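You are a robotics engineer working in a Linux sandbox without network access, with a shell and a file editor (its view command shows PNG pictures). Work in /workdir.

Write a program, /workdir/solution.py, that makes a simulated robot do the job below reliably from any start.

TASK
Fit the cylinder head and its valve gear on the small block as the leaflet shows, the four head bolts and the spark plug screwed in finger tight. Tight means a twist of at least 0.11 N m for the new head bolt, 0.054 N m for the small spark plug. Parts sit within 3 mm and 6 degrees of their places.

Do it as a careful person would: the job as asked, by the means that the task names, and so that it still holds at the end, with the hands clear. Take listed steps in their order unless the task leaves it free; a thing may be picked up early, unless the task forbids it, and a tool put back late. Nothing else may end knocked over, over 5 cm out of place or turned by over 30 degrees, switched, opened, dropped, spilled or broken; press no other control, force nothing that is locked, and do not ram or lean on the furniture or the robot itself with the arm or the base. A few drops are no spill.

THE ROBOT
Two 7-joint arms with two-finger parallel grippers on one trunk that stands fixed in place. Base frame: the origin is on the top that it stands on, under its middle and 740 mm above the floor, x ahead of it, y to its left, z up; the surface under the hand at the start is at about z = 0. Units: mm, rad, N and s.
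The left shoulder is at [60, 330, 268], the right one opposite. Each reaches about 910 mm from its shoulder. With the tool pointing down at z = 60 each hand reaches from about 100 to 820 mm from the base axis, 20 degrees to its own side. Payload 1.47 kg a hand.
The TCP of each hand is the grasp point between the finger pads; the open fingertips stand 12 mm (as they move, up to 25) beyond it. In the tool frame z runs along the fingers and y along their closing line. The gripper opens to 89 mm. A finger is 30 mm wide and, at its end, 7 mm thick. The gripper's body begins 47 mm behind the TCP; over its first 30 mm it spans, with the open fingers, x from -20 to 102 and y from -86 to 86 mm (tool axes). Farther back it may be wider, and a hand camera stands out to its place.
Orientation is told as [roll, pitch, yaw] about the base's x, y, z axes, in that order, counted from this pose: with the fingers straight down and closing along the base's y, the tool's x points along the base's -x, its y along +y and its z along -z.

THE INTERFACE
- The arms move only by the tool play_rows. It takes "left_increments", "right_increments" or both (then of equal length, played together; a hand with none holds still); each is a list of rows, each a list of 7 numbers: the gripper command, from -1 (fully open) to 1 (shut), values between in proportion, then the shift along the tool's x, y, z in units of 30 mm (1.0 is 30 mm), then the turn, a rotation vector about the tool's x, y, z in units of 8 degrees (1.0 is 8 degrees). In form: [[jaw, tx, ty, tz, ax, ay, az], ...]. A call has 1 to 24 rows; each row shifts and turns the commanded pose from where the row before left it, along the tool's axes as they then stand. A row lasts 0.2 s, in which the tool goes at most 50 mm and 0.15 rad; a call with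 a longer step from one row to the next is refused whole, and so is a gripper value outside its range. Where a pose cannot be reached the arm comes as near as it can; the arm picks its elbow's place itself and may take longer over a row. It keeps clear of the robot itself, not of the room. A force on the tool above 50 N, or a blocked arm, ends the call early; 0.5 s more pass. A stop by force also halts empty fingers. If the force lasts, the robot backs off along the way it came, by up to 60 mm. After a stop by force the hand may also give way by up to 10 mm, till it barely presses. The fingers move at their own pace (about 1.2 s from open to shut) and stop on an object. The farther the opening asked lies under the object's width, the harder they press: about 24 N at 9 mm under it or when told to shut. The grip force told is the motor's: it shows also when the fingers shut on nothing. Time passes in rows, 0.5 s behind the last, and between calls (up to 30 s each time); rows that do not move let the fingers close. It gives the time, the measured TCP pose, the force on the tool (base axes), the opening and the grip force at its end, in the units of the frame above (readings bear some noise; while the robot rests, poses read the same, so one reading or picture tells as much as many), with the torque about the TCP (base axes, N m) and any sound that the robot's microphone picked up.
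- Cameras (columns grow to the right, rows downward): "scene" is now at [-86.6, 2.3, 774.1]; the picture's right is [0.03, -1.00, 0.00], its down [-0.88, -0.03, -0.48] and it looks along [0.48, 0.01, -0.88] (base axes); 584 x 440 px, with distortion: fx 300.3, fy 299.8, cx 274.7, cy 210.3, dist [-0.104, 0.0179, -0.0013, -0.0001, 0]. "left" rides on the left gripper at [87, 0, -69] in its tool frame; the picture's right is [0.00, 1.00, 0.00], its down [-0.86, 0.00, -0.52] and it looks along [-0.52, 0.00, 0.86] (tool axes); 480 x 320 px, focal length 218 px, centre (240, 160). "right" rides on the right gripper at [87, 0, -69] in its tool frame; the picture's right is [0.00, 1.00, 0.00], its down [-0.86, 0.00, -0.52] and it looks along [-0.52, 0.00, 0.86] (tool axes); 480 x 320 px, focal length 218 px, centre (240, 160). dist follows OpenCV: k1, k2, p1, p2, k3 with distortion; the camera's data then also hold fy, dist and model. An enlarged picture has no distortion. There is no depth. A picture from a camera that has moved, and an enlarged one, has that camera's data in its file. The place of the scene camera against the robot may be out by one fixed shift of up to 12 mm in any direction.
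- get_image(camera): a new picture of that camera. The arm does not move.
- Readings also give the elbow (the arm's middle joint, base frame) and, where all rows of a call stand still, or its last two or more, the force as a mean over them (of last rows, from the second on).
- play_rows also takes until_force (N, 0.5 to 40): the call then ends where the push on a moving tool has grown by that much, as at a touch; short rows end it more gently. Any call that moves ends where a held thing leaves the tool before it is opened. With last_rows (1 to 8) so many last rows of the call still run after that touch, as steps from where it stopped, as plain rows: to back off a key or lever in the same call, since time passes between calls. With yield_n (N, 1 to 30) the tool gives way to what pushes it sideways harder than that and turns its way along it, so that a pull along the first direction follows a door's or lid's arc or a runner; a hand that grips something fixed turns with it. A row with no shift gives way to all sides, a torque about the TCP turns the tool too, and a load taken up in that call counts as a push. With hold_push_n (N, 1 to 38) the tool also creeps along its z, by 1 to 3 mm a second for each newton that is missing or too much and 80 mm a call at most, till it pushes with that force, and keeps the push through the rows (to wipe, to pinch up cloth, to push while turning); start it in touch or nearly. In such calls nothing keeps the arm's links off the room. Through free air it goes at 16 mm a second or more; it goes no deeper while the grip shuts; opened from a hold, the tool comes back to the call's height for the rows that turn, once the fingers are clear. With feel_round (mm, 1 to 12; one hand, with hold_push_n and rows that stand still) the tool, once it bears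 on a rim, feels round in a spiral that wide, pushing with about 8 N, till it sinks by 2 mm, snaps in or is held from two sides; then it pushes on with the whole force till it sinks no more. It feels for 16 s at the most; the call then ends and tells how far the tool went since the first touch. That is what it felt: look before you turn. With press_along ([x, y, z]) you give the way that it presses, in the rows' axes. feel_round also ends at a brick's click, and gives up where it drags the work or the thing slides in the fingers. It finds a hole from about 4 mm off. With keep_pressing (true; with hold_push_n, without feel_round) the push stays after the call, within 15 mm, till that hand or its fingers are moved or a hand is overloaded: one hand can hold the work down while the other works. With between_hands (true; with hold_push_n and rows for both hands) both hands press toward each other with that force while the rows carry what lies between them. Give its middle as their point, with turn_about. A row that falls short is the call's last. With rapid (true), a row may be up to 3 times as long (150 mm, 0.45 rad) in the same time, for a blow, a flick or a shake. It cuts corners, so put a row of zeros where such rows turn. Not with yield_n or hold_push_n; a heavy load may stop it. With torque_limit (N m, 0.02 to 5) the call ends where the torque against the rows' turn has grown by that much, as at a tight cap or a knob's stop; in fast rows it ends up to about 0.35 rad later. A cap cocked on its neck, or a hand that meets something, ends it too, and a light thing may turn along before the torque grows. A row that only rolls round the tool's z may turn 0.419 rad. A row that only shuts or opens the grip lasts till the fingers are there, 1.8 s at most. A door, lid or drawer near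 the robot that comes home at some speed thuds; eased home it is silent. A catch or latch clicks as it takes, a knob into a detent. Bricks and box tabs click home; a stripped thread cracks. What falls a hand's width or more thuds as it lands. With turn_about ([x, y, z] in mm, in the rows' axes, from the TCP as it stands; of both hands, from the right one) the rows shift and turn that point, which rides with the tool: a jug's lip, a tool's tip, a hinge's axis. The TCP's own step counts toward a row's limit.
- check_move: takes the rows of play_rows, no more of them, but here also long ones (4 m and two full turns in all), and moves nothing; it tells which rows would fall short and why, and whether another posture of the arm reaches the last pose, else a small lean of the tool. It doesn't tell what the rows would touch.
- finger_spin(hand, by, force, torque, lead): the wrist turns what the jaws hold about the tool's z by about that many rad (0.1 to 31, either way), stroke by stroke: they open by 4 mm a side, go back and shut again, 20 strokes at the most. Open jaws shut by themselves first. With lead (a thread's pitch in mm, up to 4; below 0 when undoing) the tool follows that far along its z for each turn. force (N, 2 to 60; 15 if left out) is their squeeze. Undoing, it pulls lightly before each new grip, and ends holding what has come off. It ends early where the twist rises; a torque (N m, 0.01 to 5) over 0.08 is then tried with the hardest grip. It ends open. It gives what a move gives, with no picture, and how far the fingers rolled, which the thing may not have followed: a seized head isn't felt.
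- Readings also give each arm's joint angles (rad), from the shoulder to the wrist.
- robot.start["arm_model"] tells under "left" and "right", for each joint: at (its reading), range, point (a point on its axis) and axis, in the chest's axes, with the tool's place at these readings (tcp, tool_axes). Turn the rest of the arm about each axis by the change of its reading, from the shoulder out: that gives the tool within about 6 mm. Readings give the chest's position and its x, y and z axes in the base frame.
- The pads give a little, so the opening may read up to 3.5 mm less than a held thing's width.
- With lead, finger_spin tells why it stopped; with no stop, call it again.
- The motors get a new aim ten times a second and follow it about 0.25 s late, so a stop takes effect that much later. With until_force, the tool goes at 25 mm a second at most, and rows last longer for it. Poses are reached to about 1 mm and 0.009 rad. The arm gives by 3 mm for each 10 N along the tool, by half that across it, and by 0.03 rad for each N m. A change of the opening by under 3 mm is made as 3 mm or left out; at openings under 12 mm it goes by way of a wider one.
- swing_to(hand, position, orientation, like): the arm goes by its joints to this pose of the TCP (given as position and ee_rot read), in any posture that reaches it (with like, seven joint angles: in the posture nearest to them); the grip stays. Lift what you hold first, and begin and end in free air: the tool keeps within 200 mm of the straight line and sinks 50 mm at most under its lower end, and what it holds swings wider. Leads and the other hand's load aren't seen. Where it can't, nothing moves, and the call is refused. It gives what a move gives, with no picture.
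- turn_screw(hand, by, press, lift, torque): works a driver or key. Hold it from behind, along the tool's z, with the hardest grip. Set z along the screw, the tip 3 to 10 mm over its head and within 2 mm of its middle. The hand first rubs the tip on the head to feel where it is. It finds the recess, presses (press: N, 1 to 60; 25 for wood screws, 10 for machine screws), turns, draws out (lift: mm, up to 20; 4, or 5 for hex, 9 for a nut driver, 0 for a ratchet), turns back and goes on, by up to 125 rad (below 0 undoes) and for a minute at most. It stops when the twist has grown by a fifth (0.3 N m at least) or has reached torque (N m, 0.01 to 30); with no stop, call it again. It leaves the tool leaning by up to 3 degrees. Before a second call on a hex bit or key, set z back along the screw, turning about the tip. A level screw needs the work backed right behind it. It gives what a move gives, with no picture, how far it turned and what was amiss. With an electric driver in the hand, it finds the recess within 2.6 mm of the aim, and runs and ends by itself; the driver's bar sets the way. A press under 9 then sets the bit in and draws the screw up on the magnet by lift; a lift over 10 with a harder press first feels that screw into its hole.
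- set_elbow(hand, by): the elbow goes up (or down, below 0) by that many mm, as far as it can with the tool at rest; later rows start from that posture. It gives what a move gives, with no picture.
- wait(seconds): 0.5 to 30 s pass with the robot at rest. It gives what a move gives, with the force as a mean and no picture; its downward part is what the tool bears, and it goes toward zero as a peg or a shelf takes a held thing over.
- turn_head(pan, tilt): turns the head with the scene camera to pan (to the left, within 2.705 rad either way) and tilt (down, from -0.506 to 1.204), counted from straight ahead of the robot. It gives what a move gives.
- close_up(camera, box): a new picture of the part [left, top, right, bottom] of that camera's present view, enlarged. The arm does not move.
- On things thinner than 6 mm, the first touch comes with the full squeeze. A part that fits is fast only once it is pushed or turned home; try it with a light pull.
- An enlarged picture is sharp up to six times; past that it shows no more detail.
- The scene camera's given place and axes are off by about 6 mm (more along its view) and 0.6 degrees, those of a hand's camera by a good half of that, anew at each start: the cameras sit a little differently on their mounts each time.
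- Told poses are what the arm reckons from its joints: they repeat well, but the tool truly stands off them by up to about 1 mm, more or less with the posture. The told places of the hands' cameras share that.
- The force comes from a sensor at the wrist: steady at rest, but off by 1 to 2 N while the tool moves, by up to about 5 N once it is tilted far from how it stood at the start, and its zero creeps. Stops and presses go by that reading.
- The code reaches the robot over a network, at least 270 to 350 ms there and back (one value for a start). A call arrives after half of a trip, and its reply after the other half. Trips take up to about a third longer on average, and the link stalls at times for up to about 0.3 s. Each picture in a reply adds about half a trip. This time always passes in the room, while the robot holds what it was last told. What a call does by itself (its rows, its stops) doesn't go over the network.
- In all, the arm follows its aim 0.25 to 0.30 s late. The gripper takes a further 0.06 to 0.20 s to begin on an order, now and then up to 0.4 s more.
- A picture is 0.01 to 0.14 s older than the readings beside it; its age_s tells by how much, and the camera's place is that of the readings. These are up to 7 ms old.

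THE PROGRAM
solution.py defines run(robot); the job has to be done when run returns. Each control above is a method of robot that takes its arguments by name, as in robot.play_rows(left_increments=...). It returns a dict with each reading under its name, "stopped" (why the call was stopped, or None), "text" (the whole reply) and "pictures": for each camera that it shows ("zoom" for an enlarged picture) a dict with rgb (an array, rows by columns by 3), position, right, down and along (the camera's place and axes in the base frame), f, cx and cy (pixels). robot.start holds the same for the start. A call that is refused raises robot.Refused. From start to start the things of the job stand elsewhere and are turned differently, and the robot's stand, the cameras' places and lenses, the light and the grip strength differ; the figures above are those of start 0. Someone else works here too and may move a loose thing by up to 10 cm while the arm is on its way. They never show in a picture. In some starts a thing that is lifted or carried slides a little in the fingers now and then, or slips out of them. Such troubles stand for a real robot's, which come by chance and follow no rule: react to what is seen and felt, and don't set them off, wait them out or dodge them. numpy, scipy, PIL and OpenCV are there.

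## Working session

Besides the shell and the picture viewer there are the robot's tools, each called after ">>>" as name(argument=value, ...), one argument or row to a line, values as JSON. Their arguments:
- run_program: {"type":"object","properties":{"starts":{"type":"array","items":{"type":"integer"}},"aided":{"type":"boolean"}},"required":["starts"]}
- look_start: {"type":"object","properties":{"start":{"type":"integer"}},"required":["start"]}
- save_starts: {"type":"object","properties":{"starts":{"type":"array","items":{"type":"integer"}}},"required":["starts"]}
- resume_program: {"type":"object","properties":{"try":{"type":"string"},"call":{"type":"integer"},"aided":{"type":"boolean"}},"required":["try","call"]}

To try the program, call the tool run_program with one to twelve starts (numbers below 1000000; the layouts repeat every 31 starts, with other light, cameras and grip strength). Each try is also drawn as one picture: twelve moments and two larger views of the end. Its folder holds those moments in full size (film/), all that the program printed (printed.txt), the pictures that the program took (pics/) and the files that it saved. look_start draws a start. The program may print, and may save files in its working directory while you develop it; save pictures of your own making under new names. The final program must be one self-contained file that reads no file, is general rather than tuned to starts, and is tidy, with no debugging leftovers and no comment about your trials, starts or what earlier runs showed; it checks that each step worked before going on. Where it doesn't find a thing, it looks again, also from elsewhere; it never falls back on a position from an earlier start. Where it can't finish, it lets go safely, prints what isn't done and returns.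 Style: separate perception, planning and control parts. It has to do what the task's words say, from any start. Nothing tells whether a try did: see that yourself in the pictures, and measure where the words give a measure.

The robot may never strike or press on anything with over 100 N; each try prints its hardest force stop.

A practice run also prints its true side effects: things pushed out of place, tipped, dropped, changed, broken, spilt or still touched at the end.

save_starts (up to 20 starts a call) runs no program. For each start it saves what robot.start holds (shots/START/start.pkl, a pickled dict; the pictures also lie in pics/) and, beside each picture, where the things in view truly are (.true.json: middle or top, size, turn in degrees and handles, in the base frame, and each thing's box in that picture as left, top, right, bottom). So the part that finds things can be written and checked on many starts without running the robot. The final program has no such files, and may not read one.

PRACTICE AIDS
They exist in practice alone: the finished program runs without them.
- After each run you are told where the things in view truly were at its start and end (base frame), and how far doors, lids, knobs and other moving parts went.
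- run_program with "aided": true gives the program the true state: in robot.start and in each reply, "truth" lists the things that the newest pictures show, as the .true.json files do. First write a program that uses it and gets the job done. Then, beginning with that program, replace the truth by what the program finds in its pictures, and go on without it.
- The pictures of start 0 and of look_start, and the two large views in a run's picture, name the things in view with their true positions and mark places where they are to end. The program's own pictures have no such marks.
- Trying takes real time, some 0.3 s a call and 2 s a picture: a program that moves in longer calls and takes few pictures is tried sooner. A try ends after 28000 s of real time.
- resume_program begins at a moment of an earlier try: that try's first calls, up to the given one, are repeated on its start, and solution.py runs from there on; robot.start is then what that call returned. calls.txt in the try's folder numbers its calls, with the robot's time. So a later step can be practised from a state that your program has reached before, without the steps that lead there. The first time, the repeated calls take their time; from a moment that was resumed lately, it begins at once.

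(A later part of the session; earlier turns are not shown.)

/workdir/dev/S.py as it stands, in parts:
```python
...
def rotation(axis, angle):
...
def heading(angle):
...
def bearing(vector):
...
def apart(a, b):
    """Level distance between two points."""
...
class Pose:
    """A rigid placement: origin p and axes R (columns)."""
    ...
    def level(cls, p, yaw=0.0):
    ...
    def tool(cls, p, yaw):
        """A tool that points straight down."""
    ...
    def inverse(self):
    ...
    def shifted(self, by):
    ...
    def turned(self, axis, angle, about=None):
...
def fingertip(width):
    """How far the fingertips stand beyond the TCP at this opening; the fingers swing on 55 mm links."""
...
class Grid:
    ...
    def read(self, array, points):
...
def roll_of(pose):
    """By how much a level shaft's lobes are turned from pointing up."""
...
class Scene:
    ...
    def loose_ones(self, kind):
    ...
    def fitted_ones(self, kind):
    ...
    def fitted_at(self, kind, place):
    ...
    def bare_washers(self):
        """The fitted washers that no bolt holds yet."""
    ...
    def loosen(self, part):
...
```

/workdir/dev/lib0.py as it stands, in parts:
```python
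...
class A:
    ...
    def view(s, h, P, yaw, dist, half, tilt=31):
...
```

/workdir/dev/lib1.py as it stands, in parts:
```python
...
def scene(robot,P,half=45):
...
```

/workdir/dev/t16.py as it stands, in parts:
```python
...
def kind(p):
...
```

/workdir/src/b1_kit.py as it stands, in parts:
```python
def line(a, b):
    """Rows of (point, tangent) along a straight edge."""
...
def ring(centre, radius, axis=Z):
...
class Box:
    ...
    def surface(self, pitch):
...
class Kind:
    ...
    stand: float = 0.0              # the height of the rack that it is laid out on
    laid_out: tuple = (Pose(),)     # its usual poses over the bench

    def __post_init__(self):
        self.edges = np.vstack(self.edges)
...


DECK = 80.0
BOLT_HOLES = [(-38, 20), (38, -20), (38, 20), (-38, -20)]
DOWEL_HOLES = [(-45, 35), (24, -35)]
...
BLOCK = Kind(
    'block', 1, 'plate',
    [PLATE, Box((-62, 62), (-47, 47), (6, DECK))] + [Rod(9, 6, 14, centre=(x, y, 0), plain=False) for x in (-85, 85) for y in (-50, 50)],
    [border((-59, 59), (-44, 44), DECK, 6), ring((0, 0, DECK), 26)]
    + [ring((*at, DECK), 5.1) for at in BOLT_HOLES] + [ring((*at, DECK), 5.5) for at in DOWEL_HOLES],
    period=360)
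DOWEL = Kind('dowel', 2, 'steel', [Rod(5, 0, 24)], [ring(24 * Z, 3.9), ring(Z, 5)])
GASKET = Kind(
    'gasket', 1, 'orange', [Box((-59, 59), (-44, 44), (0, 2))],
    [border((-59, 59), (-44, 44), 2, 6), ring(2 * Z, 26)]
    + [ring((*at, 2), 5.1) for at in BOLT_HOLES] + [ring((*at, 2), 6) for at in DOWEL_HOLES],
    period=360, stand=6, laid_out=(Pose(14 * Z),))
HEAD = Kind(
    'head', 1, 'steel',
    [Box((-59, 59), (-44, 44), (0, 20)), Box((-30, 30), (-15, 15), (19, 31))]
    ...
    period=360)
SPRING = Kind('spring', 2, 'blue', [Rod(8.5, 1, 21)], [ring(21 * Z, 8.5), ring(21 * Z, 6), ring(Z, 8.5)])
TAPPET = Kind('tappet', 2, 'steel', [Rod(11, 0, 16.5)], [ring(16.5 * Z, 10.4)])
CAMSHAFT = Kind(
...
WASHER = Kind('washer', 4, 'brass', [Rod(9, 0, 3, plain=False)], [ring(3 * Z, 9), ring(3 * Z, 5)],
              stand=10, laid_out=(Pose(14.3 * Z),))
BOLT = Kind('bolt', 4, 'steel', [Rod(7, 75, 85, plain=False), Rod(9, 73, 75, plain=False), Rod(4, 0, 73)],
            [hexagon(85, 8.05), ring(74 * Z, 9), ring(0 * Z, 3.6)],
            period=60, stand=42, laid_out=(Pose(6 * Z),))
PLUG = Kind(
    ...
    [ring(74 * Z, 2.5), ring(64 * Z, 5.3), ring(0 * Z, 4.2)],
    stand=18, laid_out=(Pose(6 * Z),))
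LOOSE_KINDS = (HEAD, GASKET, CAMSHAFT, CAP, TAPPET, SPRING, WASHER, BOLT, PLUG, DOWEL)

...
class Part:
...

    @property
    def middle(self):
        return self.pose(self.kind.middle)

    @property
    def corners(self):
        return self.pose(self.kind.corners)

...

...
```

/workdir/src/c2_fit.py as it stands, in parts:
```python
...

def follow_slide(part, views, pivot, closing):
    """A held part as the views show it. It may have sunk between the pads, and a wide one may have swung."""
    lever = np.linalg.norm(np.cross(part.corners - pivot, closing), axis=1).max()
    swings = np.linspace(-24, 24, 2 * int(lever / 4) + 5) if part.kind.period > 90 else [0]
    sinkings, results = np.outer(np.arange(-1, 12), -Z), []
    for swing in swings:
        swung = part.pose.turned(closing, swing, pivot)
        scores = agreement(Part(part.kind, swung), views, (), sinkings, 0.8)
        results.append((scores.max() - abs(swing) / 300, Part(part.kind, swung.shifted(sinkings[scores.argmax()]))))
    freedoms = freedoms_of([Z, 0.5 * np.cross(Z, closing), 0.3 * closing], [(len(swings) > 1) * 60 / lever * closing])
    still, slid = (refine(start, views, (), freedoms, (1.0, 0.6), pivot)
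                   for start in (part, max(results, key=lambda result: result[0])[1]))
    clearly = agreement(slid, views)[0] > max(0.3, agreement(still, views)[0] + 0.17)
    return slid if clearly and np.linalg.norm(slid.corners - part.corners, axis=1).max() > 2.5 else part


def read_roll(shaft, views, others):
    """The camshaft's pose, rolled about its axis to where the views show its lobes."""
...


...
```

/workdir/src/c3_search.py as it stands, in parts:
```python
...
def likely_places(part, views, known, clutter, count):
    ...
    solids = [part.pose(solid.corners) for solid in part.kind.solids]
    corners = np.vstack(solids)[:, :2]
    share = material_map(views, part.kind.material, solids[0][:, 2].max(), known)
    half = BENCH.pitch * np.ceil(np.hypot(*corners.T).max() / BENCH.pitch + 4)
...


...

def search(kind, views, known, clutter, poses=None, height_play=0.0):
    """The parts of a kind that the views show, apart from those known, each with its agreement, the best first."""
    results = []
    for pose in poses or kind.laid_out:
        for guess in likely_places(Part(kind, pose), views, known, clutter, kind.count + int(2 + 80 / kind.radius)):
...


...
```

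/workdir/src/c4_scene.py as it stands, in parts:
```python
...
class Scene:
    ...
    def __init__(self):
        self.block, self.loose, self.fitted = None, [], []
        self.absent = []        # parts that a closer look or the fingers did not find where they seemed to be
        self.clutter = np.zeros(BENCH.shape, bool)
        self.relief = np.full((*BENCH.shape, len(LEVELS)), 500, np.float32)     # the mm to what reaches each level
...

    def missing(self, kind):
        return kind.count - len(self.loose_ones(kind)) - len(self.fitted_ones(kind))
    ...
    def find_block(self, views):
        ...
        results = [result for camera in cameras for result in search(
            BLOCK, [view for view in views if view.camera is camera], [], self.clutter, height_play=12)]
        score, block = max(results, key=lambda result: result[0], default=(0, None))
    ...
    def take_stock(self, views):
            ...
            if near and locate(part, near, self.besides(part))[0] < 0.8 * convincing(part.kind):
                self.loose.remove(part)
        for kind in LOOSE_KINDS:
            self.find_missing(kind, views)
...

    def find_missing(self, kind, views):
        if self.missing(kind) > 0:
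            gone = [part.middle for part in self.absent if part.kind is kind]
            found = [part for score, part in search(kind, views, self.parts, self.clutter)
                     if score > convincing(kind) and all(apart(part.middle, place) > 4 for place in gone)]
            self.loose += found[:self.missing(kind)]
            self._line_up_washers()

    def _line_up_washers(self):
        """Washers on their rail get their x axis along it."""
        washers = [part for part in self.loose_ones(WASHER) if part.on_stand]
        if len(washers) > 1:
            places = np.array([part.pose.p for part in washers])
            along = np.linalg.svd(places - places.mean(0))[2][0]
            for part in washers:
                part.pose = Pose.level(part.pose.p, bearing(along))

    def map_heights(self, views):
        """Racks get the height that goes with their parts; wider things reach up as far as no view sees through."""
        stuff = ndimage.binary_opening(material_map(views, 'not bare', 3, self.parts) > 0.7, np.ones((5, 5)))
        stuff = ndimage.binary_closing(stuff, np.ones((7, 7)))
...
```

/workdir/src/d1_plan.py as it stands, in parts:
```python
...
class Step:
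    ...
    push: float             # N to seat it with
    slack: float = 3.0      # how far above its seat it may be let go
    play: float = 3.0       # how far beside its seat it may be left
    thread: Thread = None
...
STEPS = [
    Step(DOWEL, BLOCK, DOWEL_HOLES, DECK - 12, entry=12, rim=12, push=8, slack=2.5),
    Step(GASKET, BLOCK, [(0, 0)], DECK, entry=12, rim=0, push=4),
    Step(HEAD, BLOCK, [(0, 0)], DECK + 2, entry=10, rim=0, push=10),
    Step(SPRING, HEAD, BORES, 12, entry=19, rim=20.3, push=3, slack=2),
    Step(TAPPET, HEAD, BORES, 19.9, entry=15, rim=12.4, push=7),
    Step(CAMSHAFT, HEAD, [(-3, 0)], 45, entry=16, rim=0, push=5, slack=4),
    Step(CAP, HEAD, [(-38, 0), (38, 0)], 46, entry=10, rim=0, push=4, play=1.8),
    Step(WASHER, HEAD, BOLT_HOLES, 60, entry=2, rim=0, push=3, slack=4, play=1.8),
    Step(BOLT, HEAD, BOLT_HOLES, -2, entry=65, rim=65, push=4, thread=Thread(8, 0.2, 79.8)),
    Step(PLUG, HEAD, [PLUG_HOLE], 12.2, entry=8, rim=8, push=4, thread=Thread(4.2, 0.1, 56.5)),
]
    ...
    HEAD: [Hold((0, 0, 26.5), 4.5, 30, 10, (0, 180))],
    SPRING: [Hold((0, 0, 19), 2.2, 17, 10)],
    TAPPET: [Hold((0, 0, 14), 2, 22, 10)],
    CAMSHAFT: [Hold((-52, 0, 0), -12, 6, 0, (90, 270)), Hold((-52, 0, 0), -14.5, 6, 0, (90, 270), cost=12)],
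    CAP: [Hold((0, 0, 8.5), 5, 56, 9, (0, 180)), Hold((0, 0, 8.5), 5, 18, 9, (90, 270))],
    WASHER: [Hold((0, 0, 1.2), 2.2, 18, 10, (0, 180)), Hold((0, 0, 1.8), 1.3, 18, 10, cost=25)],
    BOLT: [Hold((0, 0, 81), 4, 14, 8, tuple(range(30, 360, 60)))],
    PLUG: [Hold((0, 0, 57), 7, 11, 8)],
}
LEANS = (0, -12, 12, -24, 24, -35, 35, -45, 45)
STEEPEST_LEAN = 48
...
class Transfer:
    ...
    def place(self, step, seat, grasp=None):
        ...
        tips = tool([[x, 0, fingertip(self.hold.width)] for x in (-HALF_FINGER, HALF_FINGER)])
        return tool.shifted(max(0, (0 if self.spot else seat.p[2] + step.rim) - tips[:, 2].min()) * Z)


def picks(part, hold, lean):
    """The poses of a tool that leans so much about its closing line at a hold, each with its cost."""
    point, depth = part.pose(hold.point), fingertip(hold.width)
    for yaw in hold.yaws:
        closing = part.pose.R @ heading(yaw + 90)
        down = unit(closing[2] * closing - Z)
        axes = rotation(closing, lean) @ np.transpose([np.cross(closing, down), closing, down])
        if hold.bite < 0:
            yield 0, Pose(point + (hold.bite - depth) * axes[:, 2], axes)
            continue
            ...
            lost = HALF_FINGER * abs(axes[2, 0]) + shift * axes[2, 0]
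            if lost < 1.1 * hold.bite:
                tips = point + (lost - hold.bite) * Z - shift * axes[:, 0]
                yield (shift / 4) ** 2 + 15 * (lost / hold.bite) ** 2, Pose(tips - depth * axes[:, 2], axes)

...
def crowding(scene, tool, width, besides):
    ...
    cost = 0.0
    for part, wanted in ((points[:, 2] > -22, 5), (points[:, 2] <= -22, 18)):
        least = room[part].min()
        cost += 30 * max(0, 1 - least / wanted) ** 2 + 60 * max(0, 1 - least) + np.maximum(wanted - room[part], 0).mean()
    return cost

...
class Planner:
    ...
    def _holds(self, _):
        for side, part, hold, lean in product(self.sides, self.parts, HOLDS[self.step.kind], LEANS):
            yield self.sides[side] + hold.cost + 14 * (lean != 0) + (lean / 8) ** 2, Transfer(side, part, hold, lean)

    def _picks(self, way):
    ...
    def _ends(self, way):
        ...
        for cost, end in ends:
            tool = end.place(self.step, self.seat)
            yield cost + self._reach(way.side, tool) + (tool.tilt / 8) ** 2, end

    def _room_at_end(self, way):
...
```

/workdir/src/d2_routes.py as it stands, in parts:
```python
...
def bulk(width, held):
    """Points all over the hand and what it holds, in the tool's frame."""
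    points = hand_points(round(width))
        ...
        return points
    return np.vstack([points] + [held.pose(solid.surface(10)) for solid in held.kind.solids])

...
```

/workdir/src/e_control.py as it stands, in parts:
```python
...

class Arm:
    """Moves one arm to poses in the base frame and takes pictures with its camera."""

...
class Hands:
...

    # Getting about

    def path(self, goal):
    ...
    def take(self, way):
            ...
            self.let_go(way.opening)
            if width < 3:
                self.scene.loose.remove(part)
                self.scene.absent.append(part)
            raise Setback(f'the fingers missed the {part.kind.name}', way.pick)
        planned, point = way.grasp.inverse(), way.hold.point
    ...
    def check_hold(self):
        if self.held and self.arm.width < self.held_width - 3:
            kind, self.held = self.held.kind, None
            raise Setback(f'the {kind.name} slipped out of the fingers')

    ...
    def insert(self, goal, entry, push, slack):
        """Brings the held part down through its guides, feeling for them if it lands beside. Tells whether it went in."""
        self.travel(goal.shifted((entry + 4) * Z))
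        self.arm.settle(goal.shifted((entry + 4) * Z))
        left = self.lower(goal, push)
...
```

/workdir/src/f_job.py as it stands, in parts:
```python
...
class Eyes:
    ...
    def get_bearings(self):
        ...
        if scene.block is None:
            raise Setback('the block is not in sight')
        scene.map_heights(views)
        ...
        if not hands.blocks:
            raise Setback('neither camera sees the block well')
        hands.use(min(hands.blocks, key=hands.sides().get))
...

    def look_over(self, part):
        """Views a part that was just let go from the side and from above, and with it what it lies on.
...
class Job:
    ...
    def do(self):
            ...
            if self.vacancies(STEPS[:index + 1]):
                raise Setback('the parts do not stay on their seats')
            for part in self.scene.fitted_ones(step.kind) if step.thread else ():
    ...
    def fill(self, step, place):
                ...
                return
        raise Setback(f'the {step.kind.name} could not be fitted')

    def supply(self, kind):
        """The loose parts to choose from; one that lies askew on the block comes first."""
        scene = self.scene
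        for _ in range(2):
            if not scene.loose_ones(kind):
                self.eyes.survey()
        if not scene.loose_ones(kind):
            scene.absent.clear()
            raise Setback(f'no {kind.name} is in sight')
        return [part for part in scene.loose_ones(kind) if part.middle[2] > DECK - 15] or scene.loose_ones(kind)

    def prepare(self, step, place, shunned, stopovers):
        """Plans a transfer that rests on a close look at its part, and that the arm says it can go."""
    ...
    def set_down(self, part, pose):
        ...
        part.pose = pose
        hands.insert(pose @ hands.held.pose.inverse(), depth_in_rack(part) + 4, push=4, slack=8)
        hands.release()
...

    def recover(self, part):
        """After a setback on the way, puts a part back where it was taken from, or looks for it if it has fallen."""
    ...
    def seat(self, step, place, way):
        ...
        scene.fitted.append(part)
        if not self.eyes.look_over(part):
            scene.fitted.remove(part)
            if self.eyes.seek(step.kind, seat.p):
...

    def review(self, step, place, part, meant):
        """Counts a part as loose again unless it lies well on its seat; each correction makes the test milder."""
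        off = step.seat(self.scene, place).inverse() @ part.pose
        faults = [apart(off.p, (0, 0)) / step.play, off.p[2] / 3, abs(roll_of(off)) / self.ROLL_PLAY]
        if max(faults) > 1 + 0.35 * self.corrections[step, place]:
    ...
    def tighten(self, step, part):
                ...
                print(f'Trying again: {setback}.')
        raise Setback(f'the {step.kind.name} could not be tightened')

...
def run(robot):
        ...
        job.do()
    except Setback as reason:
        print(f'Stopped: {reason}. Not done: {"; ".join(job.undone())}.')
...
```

```bash
cd /workdir; cat > dev/ed.py <<'E'
def sub(p,*pairs):
    p='/workdir/src/'+p if '/' not in p else p
    s=open(p).read()
    for a,b in pairs:
        assert s.count(a)==1,(p,a,s.count(a))
        s=s.replace(a,b)
    open(p,'w').write(s)
def between(p,start,end,new):
    p='/workdir/src/'+p if '/' not in p else p
    s=open(p).read(); assert s.count(start)==1,(start,s.count(start))
    a=s.index(start); b=s.index(end,a+1) if end else len(s)
    open(p,'w').write(s[:a]+new+s[b:])
E
python3 - <<'E'
import sys; sys.path.insert(0,'dev')
from ed import *
between('c2_fit.py','def follow_slide','def read_roll(','''def follow_slide(part, views, pivot, closing):
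    """A held part as the views show it: between the pads it may have sunk, or swung about the closing line."""
    lever = np.linalg.norm(np.cross(part.corners - pivot, closing), axis=1).max()
    sinkings, results = np.outer(np.arange(-1, 12), -Z), []
    for swing in np.linspace(-24, 24, 2 * int(lever / 4) + 5):
        swung = part.pose.turned(closing, swing, pivot)
        scores = agreement(Part(part.kind, swung), views, (), sinkings, 0.8)
        results.append((scores.max() - abs(swing) / 300, Part(part.kind, swung.shifted(sinkings[scores.argmax()]))))
    freedoms = freedoms_of([Z, 0.5 * np.cross(Z, closing), 0.3 * closing], [60 / lever * closing])
    still, slid = (refine(start, views, (), freedoms, (1.0, 0.6), pivot)
                   for start in (part, max(results, key=lambda result: result[0])[1]))
    clearly = agreement(slid, views)[0] > max(0.3, agreement(still, views)[0] + 0.17)
    return slid if clearly and np.linalg.norm(slid.corners - part.corners, axis=1).max() > 2.5 else part


''')
sub('b1_kit.py',
("""    laid_out: tuple = (Pose(),)     # its usual poses over the bench
""","""    laid_out: tuple = (Pose(),)     # its usual poses over the bench
    fallen: tuple = ()              # the other poses that it can come to rest in
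"""),
("""DECK = 80.0
""",'''def lying(radius, length, slope=0.0):
    """The pose of a round part on its side, with its lower end this far above the bench."""
    return Pose((0, length / 2, radius), rotation(X, 90 - slope))


DECK = 80.0
'''),
("[ring(24 * Z, 3.9), ring(Z, 5)])","[ring(24 * Z, 3.9), ring(Z, 5)], fallen=(lying(5, 24),))"),
("laid_out=(Pose(14 * Z),))","laid_out=(Pose(14 * Z),), fallen=(Pose(),))"),
("ring(21 * Z, 6), ring(Z, 8.5)])","ring(21 * Z, 6), ring(Z, 8.5)],\n              fallen=(lying(8.5, 22),))"),
("stand=10, laid_out=(Pose(14.3 * Z),))","stand=10, laid_out=(Pose(14.3 * Z),), fallen=(Pose(),))"),
("period=60, stand=42, laid_out=(Pose(6 * Z),))","period=60, stand=42, laid_out=(Pose(6 * Z),), fallen=(lying(4, 85, 3.9),))"),
("stand=18, laid_out=(Pose(6 * Z),))","stand=18, laid_out=(Pose(6 * Z),), fallen=(lying(7.5, 74),))"),
)
sub('c3_search.py',
("def search(kind, views, known, clutter, poses=None, height_play=0.0):","def search(kind, poses, views, known, clutter, height_play=0.0):"),
("for pose in poses or kind.laid_out:","for pose in poses:"),
("""    corners = np.vstack(solids)[:, :2]
    share""","""    corners = np.vstack(solids)[:, :2]
    share"""),
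)
sub('c4_scene.py',
("BLOCK, [view for view in views if view.camera is camera], [], self.clutter, height_play=12)]","BLOCK, BLOCK.laid_out, [view for view in views if view.camera is camera], [], self.clutter, height_play=12)]"),
("        self.absent = []        # parts that a closer look or the fingers did not find where they seemed to be\n","        self.lost = []          # parts that slipped away, or were not where they seemed to be\n"),
("""    def missing(self, kind):""","""    def lose(self, part):
        if part in self.loose:
            self.loose.remove(part)
        self.lost.append(part)

    def missing(self, kind):"""),
("""                self.loose.remove(part)
        for kind""","""                self.lose(part)
        for kind"""),
)
between('c4_scene.py','    def find_missing','    def map_heights','''    def find_missing(self, kind, views):
        """Looks for the parts of a kind that are not known, but not where one was twice sought in vain."""
        if self.missing(kind) > 0:
            gone = [part.middle for part in self.lost if part.kind is kind]
            poses = kind.laid_out + (kind.fallen if gone else ())
            found = [part for score, part in search(kind, poses, views, self.parts, self.clutter)
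                     if score > convincing(kind) and sum(apart(part.middle, place) < 4 for place in gone) < 2]
            self.loose += found[:self.missing(kind)]
            self._line_up_washers()

    def _line_up_washers(self):
        """Washers on their rail get their x axis along it."""
        washers = [part for part in self.loose + self.lost if part.kind is WASHER and part.on_stand]
        places = np.array([part.pose.p for part in washers])
        if washers and np.ptp(places, axis=0).max() > 20:
            along = np.linalg.svd(places - places.mean(0))[2][0]
            for part in washers:
                part.pose = Pose.level(part.pose.p, bearing(along))

''')
sub('d1_plan.py',
("""    slack: float = 3.0      # how far above its seat it may be let go
""","""    slack: float = 7.0      # how far the hand may stop short, as it does when the part has sunk in the fingers
    drop: float = 4.5       # how far above its seat it may be let go
"""),
("entry=12, rim=12, push=8, slack=2.5),","entry=12, rim=12, push=8),"),
("entry=12, rim=0, push=4),","entry=12, rim=0, push=4, slack=3),"),
("entry=10, rim=0, push=10),","entry=10, rim=0, push=10, slack=3),"),
("rim=20.3, push=3, slack=2),","rim=20.3, push=3),"),
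("entry=10, rim=0, push=4, play=1.8),","entry=10, rim=0, push=4, slack=3, play=1.8),"),
("entry=65, rim=65, push=4, thread","entry=65, rim=65, push=4, drop=32, thread"),
("entry=8, rim=8, push=4, thread","entry=8, rim=8, push=4, slack=5.5, thread"),
("    SPRING: [Hold((0, 0, 19), 2.2, 17, 10)],\n","    SPRING: [Hold((0, 0, 19), 2.2, 17, 10), Hold((0, 0, 17), 8, 17, 10)],\n"),
("    TAPPET: [Hold((0, 0, 14), 2, 22, 10)],\n","    TAPPET: [Hold((0, 0, 14), 2, 22, 10), Hold((0, 0, 11), 8, 22, 10)],\n"),
("    WASHER: [Hold((0, 0, 1.2), 2.2, 18, 10, (0, 180)), Hold((0, 0, 1.8), 1.3, 18, 10, cost=25)],\n",
 "    WASHER: [Hold((0, 0, 1.2), 2.2, 18, 10, (0, 180)),\n             Hold((0, 0, 1.2), 2.2, 18, 10, (*range(45, 136, 15), *range(225, 316, 15)), cost=10)],\n"),
("tuple(range(30, 360, 60)))],","tuple(range(30, 360, 60))), Hold((0, 0, 57), 6, 8, 11, cost=20)],"),
('''        return tool.shifted(max(0, (0 if self.spot else seat.p[2] + step.rim) - tips[:, 2].min()) * Z)
''','''        return tool.shifted(max(0, (0 if self.spot else seat.p[2] + step.rim) - tips[:, 2].min()) * Z)

    def drop(self, step, seat, grasp=None):
        """How far the part falls when it is let go."""
        return (self.place(step, seat, grasp) @ (grasp or self.grasp).inverse()).p[2] - (self.spot or seat).p[2]
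'''),
("""    point, depth = part.pose(hold.point), fingertip(hold.width)
    for yaw in hold.yaws:
        closing = part.pose.R @ heading(yaw + 90)
""","""    point, depth = part.pose(hold.point), fingertip(hold.width)
    bite = hold.bite if part.on_stand else min(hold.bite, point[2] - part.corners[:, 2].min() + 0.8 * (part.kind.middle[2] < 2))
    for closing in (part.pose.R @ heading(yaw + 90) for yaw in hold.yaws):
        if abs(closing[2]) > 0.2:
            continue
"""),
("""        if hold.bite < 0:
            yield 0, Pose(point + (hold.bite - depth) * axes[:, 2], axes)""","""        if bite < 0:
            yield 0, Pose(point + (bite - depth) * axes[:, 2], axes)"""),
("""            if lost < 1.1 * hold.bite:
                tips = point + (lost - hold.bite) * Z - shift * axes[:, 0]
                yield (shift / 4) ** 2 + 15 * (lost / hold.bite) ** 2,""","""            if lost < 1.1 * bite:
                tips = point + (lost - bite) * Z - shift * axes[:, 0]
                yield (shift / 4) ** 2 + 15 * (lost / bite) ** 2,"""),
("""    for part, wanted in ((points[:, 2] > -22, 5), (points[:, 2] <= -22, 18)):
        least = room[part].min()
        cost += 30 * max(0, 1 - least / wanted) ** 2 + 60 * max(0, 1 - least) + np.maximum(wanted - room[part], 0).mean()
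""","""    for part, needed, wanted in ((points[:, 2] > -22, 1, 5), (points[:, 2] <= -22, 3, 18)):
        least = room[part].min()
        cost += 30 * max(0, 1 - least / wanted) ** 2 + 40 * max(0, needed - least) + np.maximum(wanted - room[part], 0).mean()
"""),
("""            tool = end.place(self.step, self.seat)
            yield cost + self._reach(way.side, tool) + (tool.tilt / 8) ** 2, end
""","""            tool, drop = end.place(self.step, self.seat), end.drop(self.step, self.seat)
            if drop <= (2.5 if way.spot else self.step.drop):
                yield cost + self._reach(way.side, tool) + (tool.tilt / 8) ** 2, end
"""),
)
sub('d2_routes.py',
('''    """Points all over the hand and what it holds, in the tool's frame."""''','''    """Points all over the hand and what it holds, also where that may sink to, in the tool's frame."""'''),
("    return np.vstack([points] + [held.pose(solid.surface(10)) for solid in held.kind.solids])",
 "    load = np.vstack([held.pose(solid.surface(12)) for solid in held.kind.solids])\n    return np.vstack([points, load, load + 10 * Z])"),
)
sub('e_control.py',
("""            if width < 3:
                self.scene.loose.remove(part)
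                self.scene.absent.append(part)
""","""            self.scene.lose(part)
"""),
("""        self.travel(goal.shifted((entry + 4) * Z))
        self.arm.settle""","""        self.travel(goal.shifted((entry + 4) * Z))
        self.arm.settle"""),
)
E
grep -n "absent" src/*.py dev/x_log.py dev/mock.py dev/t13.py; cat dev/t13.py
```

```text
src/f_job.py:113:            self.scene.absent.append(part)
src/f_job.py:215:                if way and way.part not in self.scene.parts + self.scene.absent:
src/f_job.py:228:            scene.absent.clear()
import sys; sys.path.insert(0,'/workdir/dev')
from data import *
from S import *
import S
def scene_of(s):
    f=f'/tmp/scene{s}.pkl'
    sc=Scene()
    if os.path.exists(f):
        b,l,sc.clutter,sc.relief=pickle.load(open(f,'rb')); sc.block=mkpart(b); sc.loose=[mkpart(x) for x in l]; return sc
    d=calibrated(s); sc.find_block(d['views']); sc.take_stock(d['views'])
    dp=lambda p:(p.kind.name,p.pose.p,p.pose.R)
    pickle.dump((dp(sc.block),[dp(p) for p in sc.loose],sc.clutter,sc.relief),open(f,'wb'))
    for p in sc.loose:
        tr=[np.array(x['centre']) for x in d['truth'] if NAMES[p.kind.name] in x['name']]
        if len(tr)>=p.kind.count and min(apart(p.middle,c) for c in tr)>3: print('WRONG',p.kind.name,p.middle)
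    return sc
last=[0]
def cheap(*stages):
    from heapq import heappop,heappush
    queue, serial = [(0.0, 0, 0, None)], 0
    while queue:
        cost, _, depth, choice = heappop(queue)
        if depth == len(stages): last[0]=cost; return choice
        for extra, option in stages[depth](choice):
            if np.isfinite(extra): serial += 1; heappush(queue, (cost + extra, serial, depth + 1, option))
S.cheapest=cheap
if __name__=='__main__':
  for s in map(int,sys.argv[1:]):
    t=time.time(); sc=scene_of(s); print('==',s,len(sc.loose),sc.block.pose.p.round(),f'{time.time()-t:.0f}s'); side='left'; row=''
    for step in STEPS:
        for place in step.places:
            for n in range(4):
                t=time.time(); seat=step.seat(sc,place)
                w=Planner(sc,step,seat,sc.loose_ones(step.kind),{x:8*(x!=side) for x in SIDE_SIGN},[],n).best()
                if w is None: print('NO WAY',step.kind.name); sc.fitted.append(Part(step.kind,seat)); break
                side=w.side; pl=w.place(step,seat); dt=time.time()-t
                if last[0]>60 or w.lean or dt>4: print(f'  {step.kind.name} {side} cost{last[0]:.0f} d{apart(w.part.middle,SHOULDER[side]):.0f} lean{w.lean} hold{HOLDS[step.kind].index(w.hold)} open{w.opening} pick s{strain(side,w.pick):.0f} c{crowding(sc,w.pick,w.opening,[w.part]):.0f} place s{strain(side,pl):.0f} c{crowding(sc,pl.shifted(2*Z),w.hold.width+6,[w.part]):.0f} t{pl.tilt:.0f}',w.spot and w.spot.p,f'{dt:.1f}s')
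                else: row+=f' {step.kind.name[:3]}{side[0].upper()}{last[0]:.0f}'
                if w.spot: w.part.pose=w.spot; continue
                sc.loose.remove(w.part); sc.fitted.append(Part(step.kind,seat@w.turn)); break
        if step.thread:
            for p in sc.fitted_ones(step.kind): r=screw_grasp(sc,step,p,{x:8*(x!=side) for x in SIDE_SIGN}); row+=f' T{r and r[0][0]}{last[0]:.0f}'
    print(row,flush=True)
```

```bash
cd /workdir; python3 - <<'E'
import sys; sys.path.insert(0,'dev')
from ed import *
sub('d1_plan.py',
(", Hold((0, 0, 57), 6, 8, 11, cost=20)],","],"),
("Hold((0, 0, 19), 2.2, 17, 10), Hold((0, 0, 17), 8, 17, 10)]","Hold((0, 0, 19), 2.2, 17, 10), Hold((0, 0, 17), 8, 17, 10)]"),
("""LEANS = (0,""","""FALLEN_HOLDS = {
    DOWEL: [Hold((0, 0, 18.5), 4.2, 10, 11, (90, 270))],
    GASKET: [replace(hold, bite=1.8) for hold in HOLDS[GASKET]],
    SPRING: [Hold((0, 0, 18), 7.5, 17, 10, (90, 270))],
    BOLT: [Hold((0, 0, 57), 6, 8, 11, (90, 270))],
    PLUG: [Hold((0, 0, 57), 6.5, 11, 8, (90, 270))],
}
LEANS = (0,"""),
("""    bite = hold.bite if part.on_stand else min(hold.bite, point[2] - part.corners[:, 2].min() + 0.8 * (part.kind.middle[2] < 2))
    for closing in (part.pose.R @ heading(yaw + 90) for yaw in hold.yaws):
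        if abs(closing[2]) > 0.2:
            continue
""","""    for closing in (part.pose.R @ heading(yaw + 90) for yaw in hold.yaws):
"""),
("""        if bite < 0:
            yield 0, Pose(point + (bite - depth) * axes[:, 2], axes)""","""        if hold.bite < 0:
            yield 0, Pose(point + (hold.bite - depth) * axes[:, 2], axes)"""),
("""            if lost < 1.1 * bite:
                tips = point + (lost - bite) * Z - shift * axes[:, 0]
                yield (shift / 4) ** 2 + 15 * (lost / bite) ** 2,""","""            if lost < 1.1 * hold.bite:
                tips = point + (lost - hold.bite) * Z - shift * axes[:, 0]
                yield (shift / 4) ** 2 + 15 * (lost / hold.bite) ** 2,"""),
('''def picks(part, hold, lean):''','''def holds_of(part):
    fallen = not part.on_stand if part.kind is GASKET else part.pose.tilt > 30
    return fallen and FALLEN_HOLDS.get(part.kind) or HOLDS[part.kind]


def picks(part, hold, lean):'''),
("""        for side, part, hold, lean in product(self.sides, self.parts, HOLDS[self.step.kind], LEANS):
            yield self.sides[side] + hold.cost + 14 * (lean != 0) + (lean / 8) ** 2, Transfer(side, part, hold, lean)
""","""        for side, part, lean in product(self.sides, self.parts, LEANS):
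            for hold in holds_of(part):
                yield self.sides[side] + hold.cost + 14 * (lean != 0) + (lean / 8) ** 2, Transfer(side, part, hold, lean)
"""),
)
sub('e_control.py',
('''class Arm:
''','''class Defeat(Exception):
    """The job cannot be finished."""


class Arm:
'''),
("""            kind, self.held = self.held.kind, None
            raise Setback(f'the {kind.name} slipped out of the fingers')""","""            part, self.held = self.held.moved(self.arm.pose), None
            self.scene.lose(part)
            raise Setback(f'the {part.kind.name} slipped out of the fingers')"""),
)
sub('f_job.py',
("raise Setback('the block is not in sight')","raise Defeat('the block is not in sight')"),
("raise Setback('neither camera sees the block well')","raise Defeat('neither camera sees the block well')"),
("""            self.scene.loose.remove(part)
            self.seek(part.kind, part.middle)
            self.scene.absent.append(part)
""","""            self.scene.lose(part)
            self.seek(part.kind, part.middle)
"""),
("raise Setback('the parts do not stay on their seats')","raise Defeat('the parts do not stay on their seats')"),
("""                if way and way.part not in self.scene.parts + self.scene.absent:
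                    self.recover(way.part)
""","""                if way and way.part not in self.scene.parts:
                    self.recover(step, place, way)
"""),
("raise Setback(f'the {step.kind.name} could not be fitted')","raise Defeat(f'the {step.kind.name} could not be fitted')"),
("raise Setback(f'the {step.kind.name} could not be tightened')","raise Defeat(f'the {step.kind.name} could not be tightened')"),
("""                    eyes.look_over(part)
""","""                    eyes.gauge(part)
"""),
("    except Setback as reason:","    except (Setback, Defeat) as reason:"),
)
between('f_job.py','    def look_over(','''

# -----''','''    def watch_load(self, hold):
        """Sees how the held part lies between the pads by now."""
        hands, tool = self.hands, self.hands.arm.pose
        part = hands.held.moved(tool)
        part = follow_slide(part, hands.arm.pictures_of(part.corners, 8), part.pose(hold.point), tool.R[:, 1])
        hands.held = part.moved(tool.inverse())

    def look_over(self, part):
        """Measures a part on the block from above, and with it what it lies on. Tells whether the part was seen."""
        arm, scene = self.hands.arm, self.scene
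        heads = scene.fitted_ones(HEAD)
        wide = self.look_at(heads[0] if heads else Part(GASKET, scene.block.pose.shifted(DECK * Z)), arm.pose.yaw, height=190)
        for other in heads + scene.bare_washers():
            if other is not part:
                self.sight(other, wide, 4, trust=0.5 if other.kind is HEAD else 1)
        close = arm.pictures_of(part.corners, 10) if wide and part.kind.radius < 50 else wide
        seen = self.sight(part, close, 4) or self.sight(part, close, 14)
        if seen and part.kind is CAMSHAFT:
            self.study_shaft(part, close)
        return seen

    def gauge(self, part):
        """Measures how high a part stands, from where the hand hovers and from above."""
        arm = self.hands.arm
        self.sight(part, arm.pictures_of(part.corners, 10) + self.look_at(part, arm.pose.yaw), 2, height_play=10)
''')
between('f_job.py','    def supply(','    def prepare(','''    def supply(self, kind):
        """The loose parts to choose from; one that lies askew on the block comes first."""
        scene = self.scene
        for attempt in range(4):
            if not scene.loose_ones(kind):
                scene.lost = scene.lost if attempt < 2 else scene.lost[-1:]
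                self.eyes.survey()
        if not scene.loose_ones(kind):
            raise Defeat(f'no {kind.name} is in sight')
        return [part for part in scene.loose_ones(kind) if part.middle[2] > DECK - 15] or scene.loose_ones(kind)

''')
between('f_job.py','    def recover(','    def review(','''    def recover(self, step, place, way):
        """After a setback on the way, puts a part back where it was taken from, or looks for it if it got away."""
        hands, scene = self.hands, self.scene
        with suppress(Setback):
            if hands.held:
                return self.set_down(way.part, way.part.pose)
        if hands.held:
            raise Defeat(f'the {step.kind.name} cannot be put back')
        last_seen, seat = scene.lost[-1].middle, step.seat(scene, place)
        hands.arm.rise(hands.HOVER, step=12)
        if not self.eyes.seek(step.kind, last_seen) and way.turn and apart(last_seen, seat.p) < 25:
            self.inspect(step, place, Part(step.kind, seat @ way.turn), meant=False)

    def seat(self, step, place, way):
        """Puts the held part on its seat and looks at it."""
        hands, scene, part = self.hands, self.scene, way.part
        seat = step.seat(scene, place)
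        washer = scene.fitted_at(WASHER, seat.p) if step.kind is BOLT else None
        aim = seat.shifted((washer.pose.p - seat.p) * [0.5, 0.5, 0]) if washer else seat
        if step.kind in WIDE_KINDS:
            hands.travel(way.place(step, aim, hands.grasp).shifted((step.entry + 18) * Z))
            self.eyes.watch_load(way.hold)
        goal = way.place(step, aim, hands.grasp)
        if not hands.insert(goal, step.entry - way.drop(step, aim, hands.grasp), step.push, step.slack):
            hands.arm.move(goal.shifted((step.entry + 8) * Z), step=12)
            raise Setback(f'the {step.kind.name} does not go in', goal)
        part.pose = Pose((*(hands.arm.pose @ hands.held.pose).p[:2], seat.p[2]), (seat @ way.turn).R)
        hands.release()
        if not self.inspect(step, place, part, meant=abs(roll_of(way.turn)) < 1):
            scene.lose(part)
            if not self.eyes.seek(step.kind, seat.p):
                scene.fitted.append(part)

    def inspect(self, step, place, part, meant):
        """Looks for a part on its seat, and at the washers round it. Tells whether it was seen."""
        scene = self.scene
        scene.fitted.append(part)
        if not self.eyes.look_over(part):
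            scene.fitted.remove(part)
            return False
        self.review(step, place, part, meant)
        for washer in scene.bare_washers():
            if min(apart(washer.pose.p, step.seat(scene, hole).p) for hole in BOLT_HOLES) > 2.8:
                scene.loosen(washer)
        return True

''')
sub('f_job.py',("faults = [apart(off.p, (0, 0)) / step.play, off.p[2] / 3, abs(roll_of(off)) / self.ROLL_PLAY]","faults = [apart(off.p, (0, 0)) / step.play, off.p[2] / 3, abs(roll_of(off)) / self.ROLL_PLAY]"),
("hands.insert(pose @ hands.held.pose.inverse(),","hands.insert(pose @ hands.grasp,"))
sub('e_control.py',("""    # Getting about
""",'''    @property
    def grasp(self):
        """The tool in the held part's frame."""
        return self.held.pose.inverse()

    # Getting about
'''))
sub('b1_kit.py',("LOOSE_KINDS = (HEAD, GASKET, CAMSHAFT, CAP, TAPPET, SPRING, WASHER, BOLT, PLUG, DOWEL)","WIDE_KINDS = (HEAD, GASKET, CAMSHAFT, CAP)\nLOOSE_KINDS = (*WIDE_KINDS, TAPPET, SPRING, WASHER, BOLT, PLUG, DOWEL)"))
E
sed -i 's/HOLDS\[step.kind\].index(w.hold)/holds_of(w.part).index(w.hold)/' dev/t13.py dev/x_log.py; (timeout 560 python3 dev/t13.py 0 1 2 3 4 5 > /tmp/a.txt 2>&1 & timeout 560 python3 dev/t13.py 6 7 8 9 10 11 > /tmp/b.txt 2>&1; wait); cat /tmp/a.txt /tmp/b.txt | cut -c1-170
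```

```text
== 0 20 [335. -20.   0.] 0s
  dowel left cost396 d462 lean0 hold0 open22 pick s0 c387 place s0 c2 t0 None 2.9s
  plug right cost21 d170 lean-12 hold0 open23 pick s0 c0 place s0 c0 t12 None 0.1s
 dowL2 gasL10 heaL33 sprL6 sprR14 tapR5 tapR5 camL14 capL0 capR31 wasR14 wasR5 wasR5 wasR14 bolR0 bolR0 bolR1 bolR1 Tr0 Tr0 Tr0 Tr0 Tr0
== 1 20 [335. -20.   0.] 0s
  spring right cost77 d115 lean-24 hold0 open29 pick s13 c0 place s3 c3 t24 None 0.7s
  camshaft left cost84 d158 lean35 hold1 open18 pick s8 c3 place s0 c1 t35 None 0.1s
 dowR10 dowR2 gasR10 heaL13 sprL5 tapR5 tapR17 capL8 capL12 wasL24 wasL16 wasR27 wasR28 bolR0 bolR0 bolR0 bolR1 Tr0 Tr0 Tr0 Tr0 pluR0 Tr0
== 2 20 [335. 181.  -0.] 0s
  head left cost32 d168 lean-12 hold0 open42 pick s4 c0 place s0 c0 t12 None 0.0s
 dowL2 dowL2 gasL11 sprL5 sprL7 tapL5 tapL6 camL6 capL1 capL32 wasL13 wasL10 wasL17 wasL28 bolL0 bolL0 bolL0 bolL0 Tl0 Tl0 Tl0 Tl0 pluL0 Tl0
== 3 20 [337.  30.   0.] 0s
  plug right cost21 d174 lean-12 hold0 open23 pick s0 c0 place s0 c0 t12 None 0.1s
 dowL2 dowR10 gasR10 heaR7 sprR5 sprR11 tapR5 tapR5 camL14 capL1 capL2 wasL16 wasL7 wasL8 wasL20 bolL1 bolL2 bolL4 bolR8 Tr0 Tr0 Tr0 Tr0 Tr0
== 4 20 [285. -70.  -0.] 0s
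  camshaft left cost36 d151 lean-12 hold0 open18 pick s3 c0 place s0 c0 t12 None 0.0s
  cap left cost69 d382 lean12 hold0 open68 pick s1 c30 place s0 c0 t12 None 0.6s
  cap left cost53 d423 lean-12 hold1 open30 pick s2 c0 place s0 c21 t12 None 0.3s
  plug right cost22 d157 lean-12 hold0 open23 pick s1 c0 place s0 c0 t12 None 0.1s
 dowL2 dowR10 gasR10 heaR5 sprR5 sprR6 tapR5 tapR5 wasL13 wasL7 wasR13 wasR14 bolR0 bolR0 bolR0 bolR0 Tr0 Tr0 Tr0 Tr0 Tr0
== 5 20 [236. 230.   0.] 0s
  dowel right cost35 d192 lean-12 hold0 open22 pick s0 c0 place s1 c0 t12 None 0.7s
  dowel left cost59 d121 lean-24 hold0 open22 pick s8 c0 place s0 c2 t24 None 0.2s
  spring left cost44 d284 lean-12 hold0 open29 pick s0 c7 place s0 c3 t12 None 5.1s
 gasL29 heaL13 sprL20 tapL5 tapL9 camL9 capL3 capL11 wasL14 wasL7 wasL12 wasL37 bolL0 bolL0 bolL0 bolL9 Tl0 Tl0 Tl0 Tl11 pluL21 Tl3
== 6 20 [285. 130.   0.] 0s
  head left cost47 d141 lean-24 hold0 open42 pick s0 c0 place s0 c0 t24 None 0.0s
  cap left cost67 d141 lean-12 hold1 open30 pick s14 c0 place s0 c13 t12 None 0.1s
 dowL2 dowL2 gasL11 sprL5 sprL8 tapL6 tapL19 camL6 capL1 wasL13 wasL15 wasL16 wasL25 bolL0 bolL0 bolL0 bolL0 Tl0 Tl0 Tl0 Tl0 pluL0 Tl0
== 7 20 [285. 230.   0.] 0s
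  spring left cost66 d118 lean-24 hold0 open29 pick s10 c0 place s2 c3 t24 None 1.4s
  spring left cost65 d121 lean-24 hold0 open29 pick s10 c0 place s0 c3 t24 None 0.7s
  tappet left cost135 d141 lean12 hold0 open34 pick s64 c38 place s2 c3 t12 None 2.4s
 dowL2 dowL33 gasL11 heaL6 tapL6 camL6 capL1 capL14 wasL13 wasL6 wasL15 wasL25 bolL0 bolL0 bolL0 bolL0 Tl0 Tl0 Tl0 Tl0 pluL0 Tl0
== 8 20 [335. -20.   0.] 0s
  head left cost35 d175 lean-12 hold0 open42 pick s2 c0 place s5 c0 t12 None 0.0s
  spring right cost54 d159 lean-12 hold0 open29 pick s12 c0 place s3 c3 t12 None 1.1s
  tappet right cost63 d125 lean-24 hold0 open34 pick s4 c0 place s3 c3 t24 None 0.7s
 dowL2 dowL2 gasL10 sprL13 tapR5 camL15 capL1 capL1 wasL24 wasL16 wasR26 wasR26 bolR0 bolR0 bolR0 bolR1 Tr0 Tr0 Tr0 Tr0 pluR0 Tr0
== 9 20 [285. 130.  -0.] 0s
  head left cost39 d164 lean-12 hold0 open42 pick s6 c0 place s2 c0 t12 None 0.0s
  cap left cost44 d147 lean-12 hold0 open68 pick s20 c0 place s0 c0 t12 None 0.0s
 dowL2 dowR27 gasL19 sprL5 sprL5 tapL6 tapR30 camR8 capL9 wasL13 wasL7 wasL8 wasL18 bolL0 bolL0 bolL0 bolL0 Tl0 Tl0 Tl0 Tl0 pluL2 Tl0
== 10 20 [ 335. -219.    0.] 0s
  spring right cost59 d149 lean-24 hold0 open29 pick s3 c0 place s1 c3 t24 None 1.2s
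 dowL3 dowR10 gasR10 heaR6 sprR17 tapR5 tapR5 camL22 capL11 capL11 wasR25 wasR16 wasR18 wasR30 bolR0 bolR0 bolR4 bolR8 Tr0 Tr0 Tr0 Tr0 pluR0 Tr0
== 11 20 [ 335. -120.    0.] 0s
  spring right cost65 d119 lean-24 hold0 open29 pick s9 c0 place s2 c3 t24 None 0.6s
  camshaft left cost38 d196 lean-12 hold0 open18 pick s4 c0 place s2 c0 t12 None 0.0s
 dowL2 dowR10 gasR10 heaR7 sprR24 tapR5 tapR5 capL0 capL27 wasR34 wasR19 wasR19 wasR29 bolR0 bolR0 bolR0 bolR0 Tr0 Tr0 Tr0 Tr0 pluR0 Tr0
```

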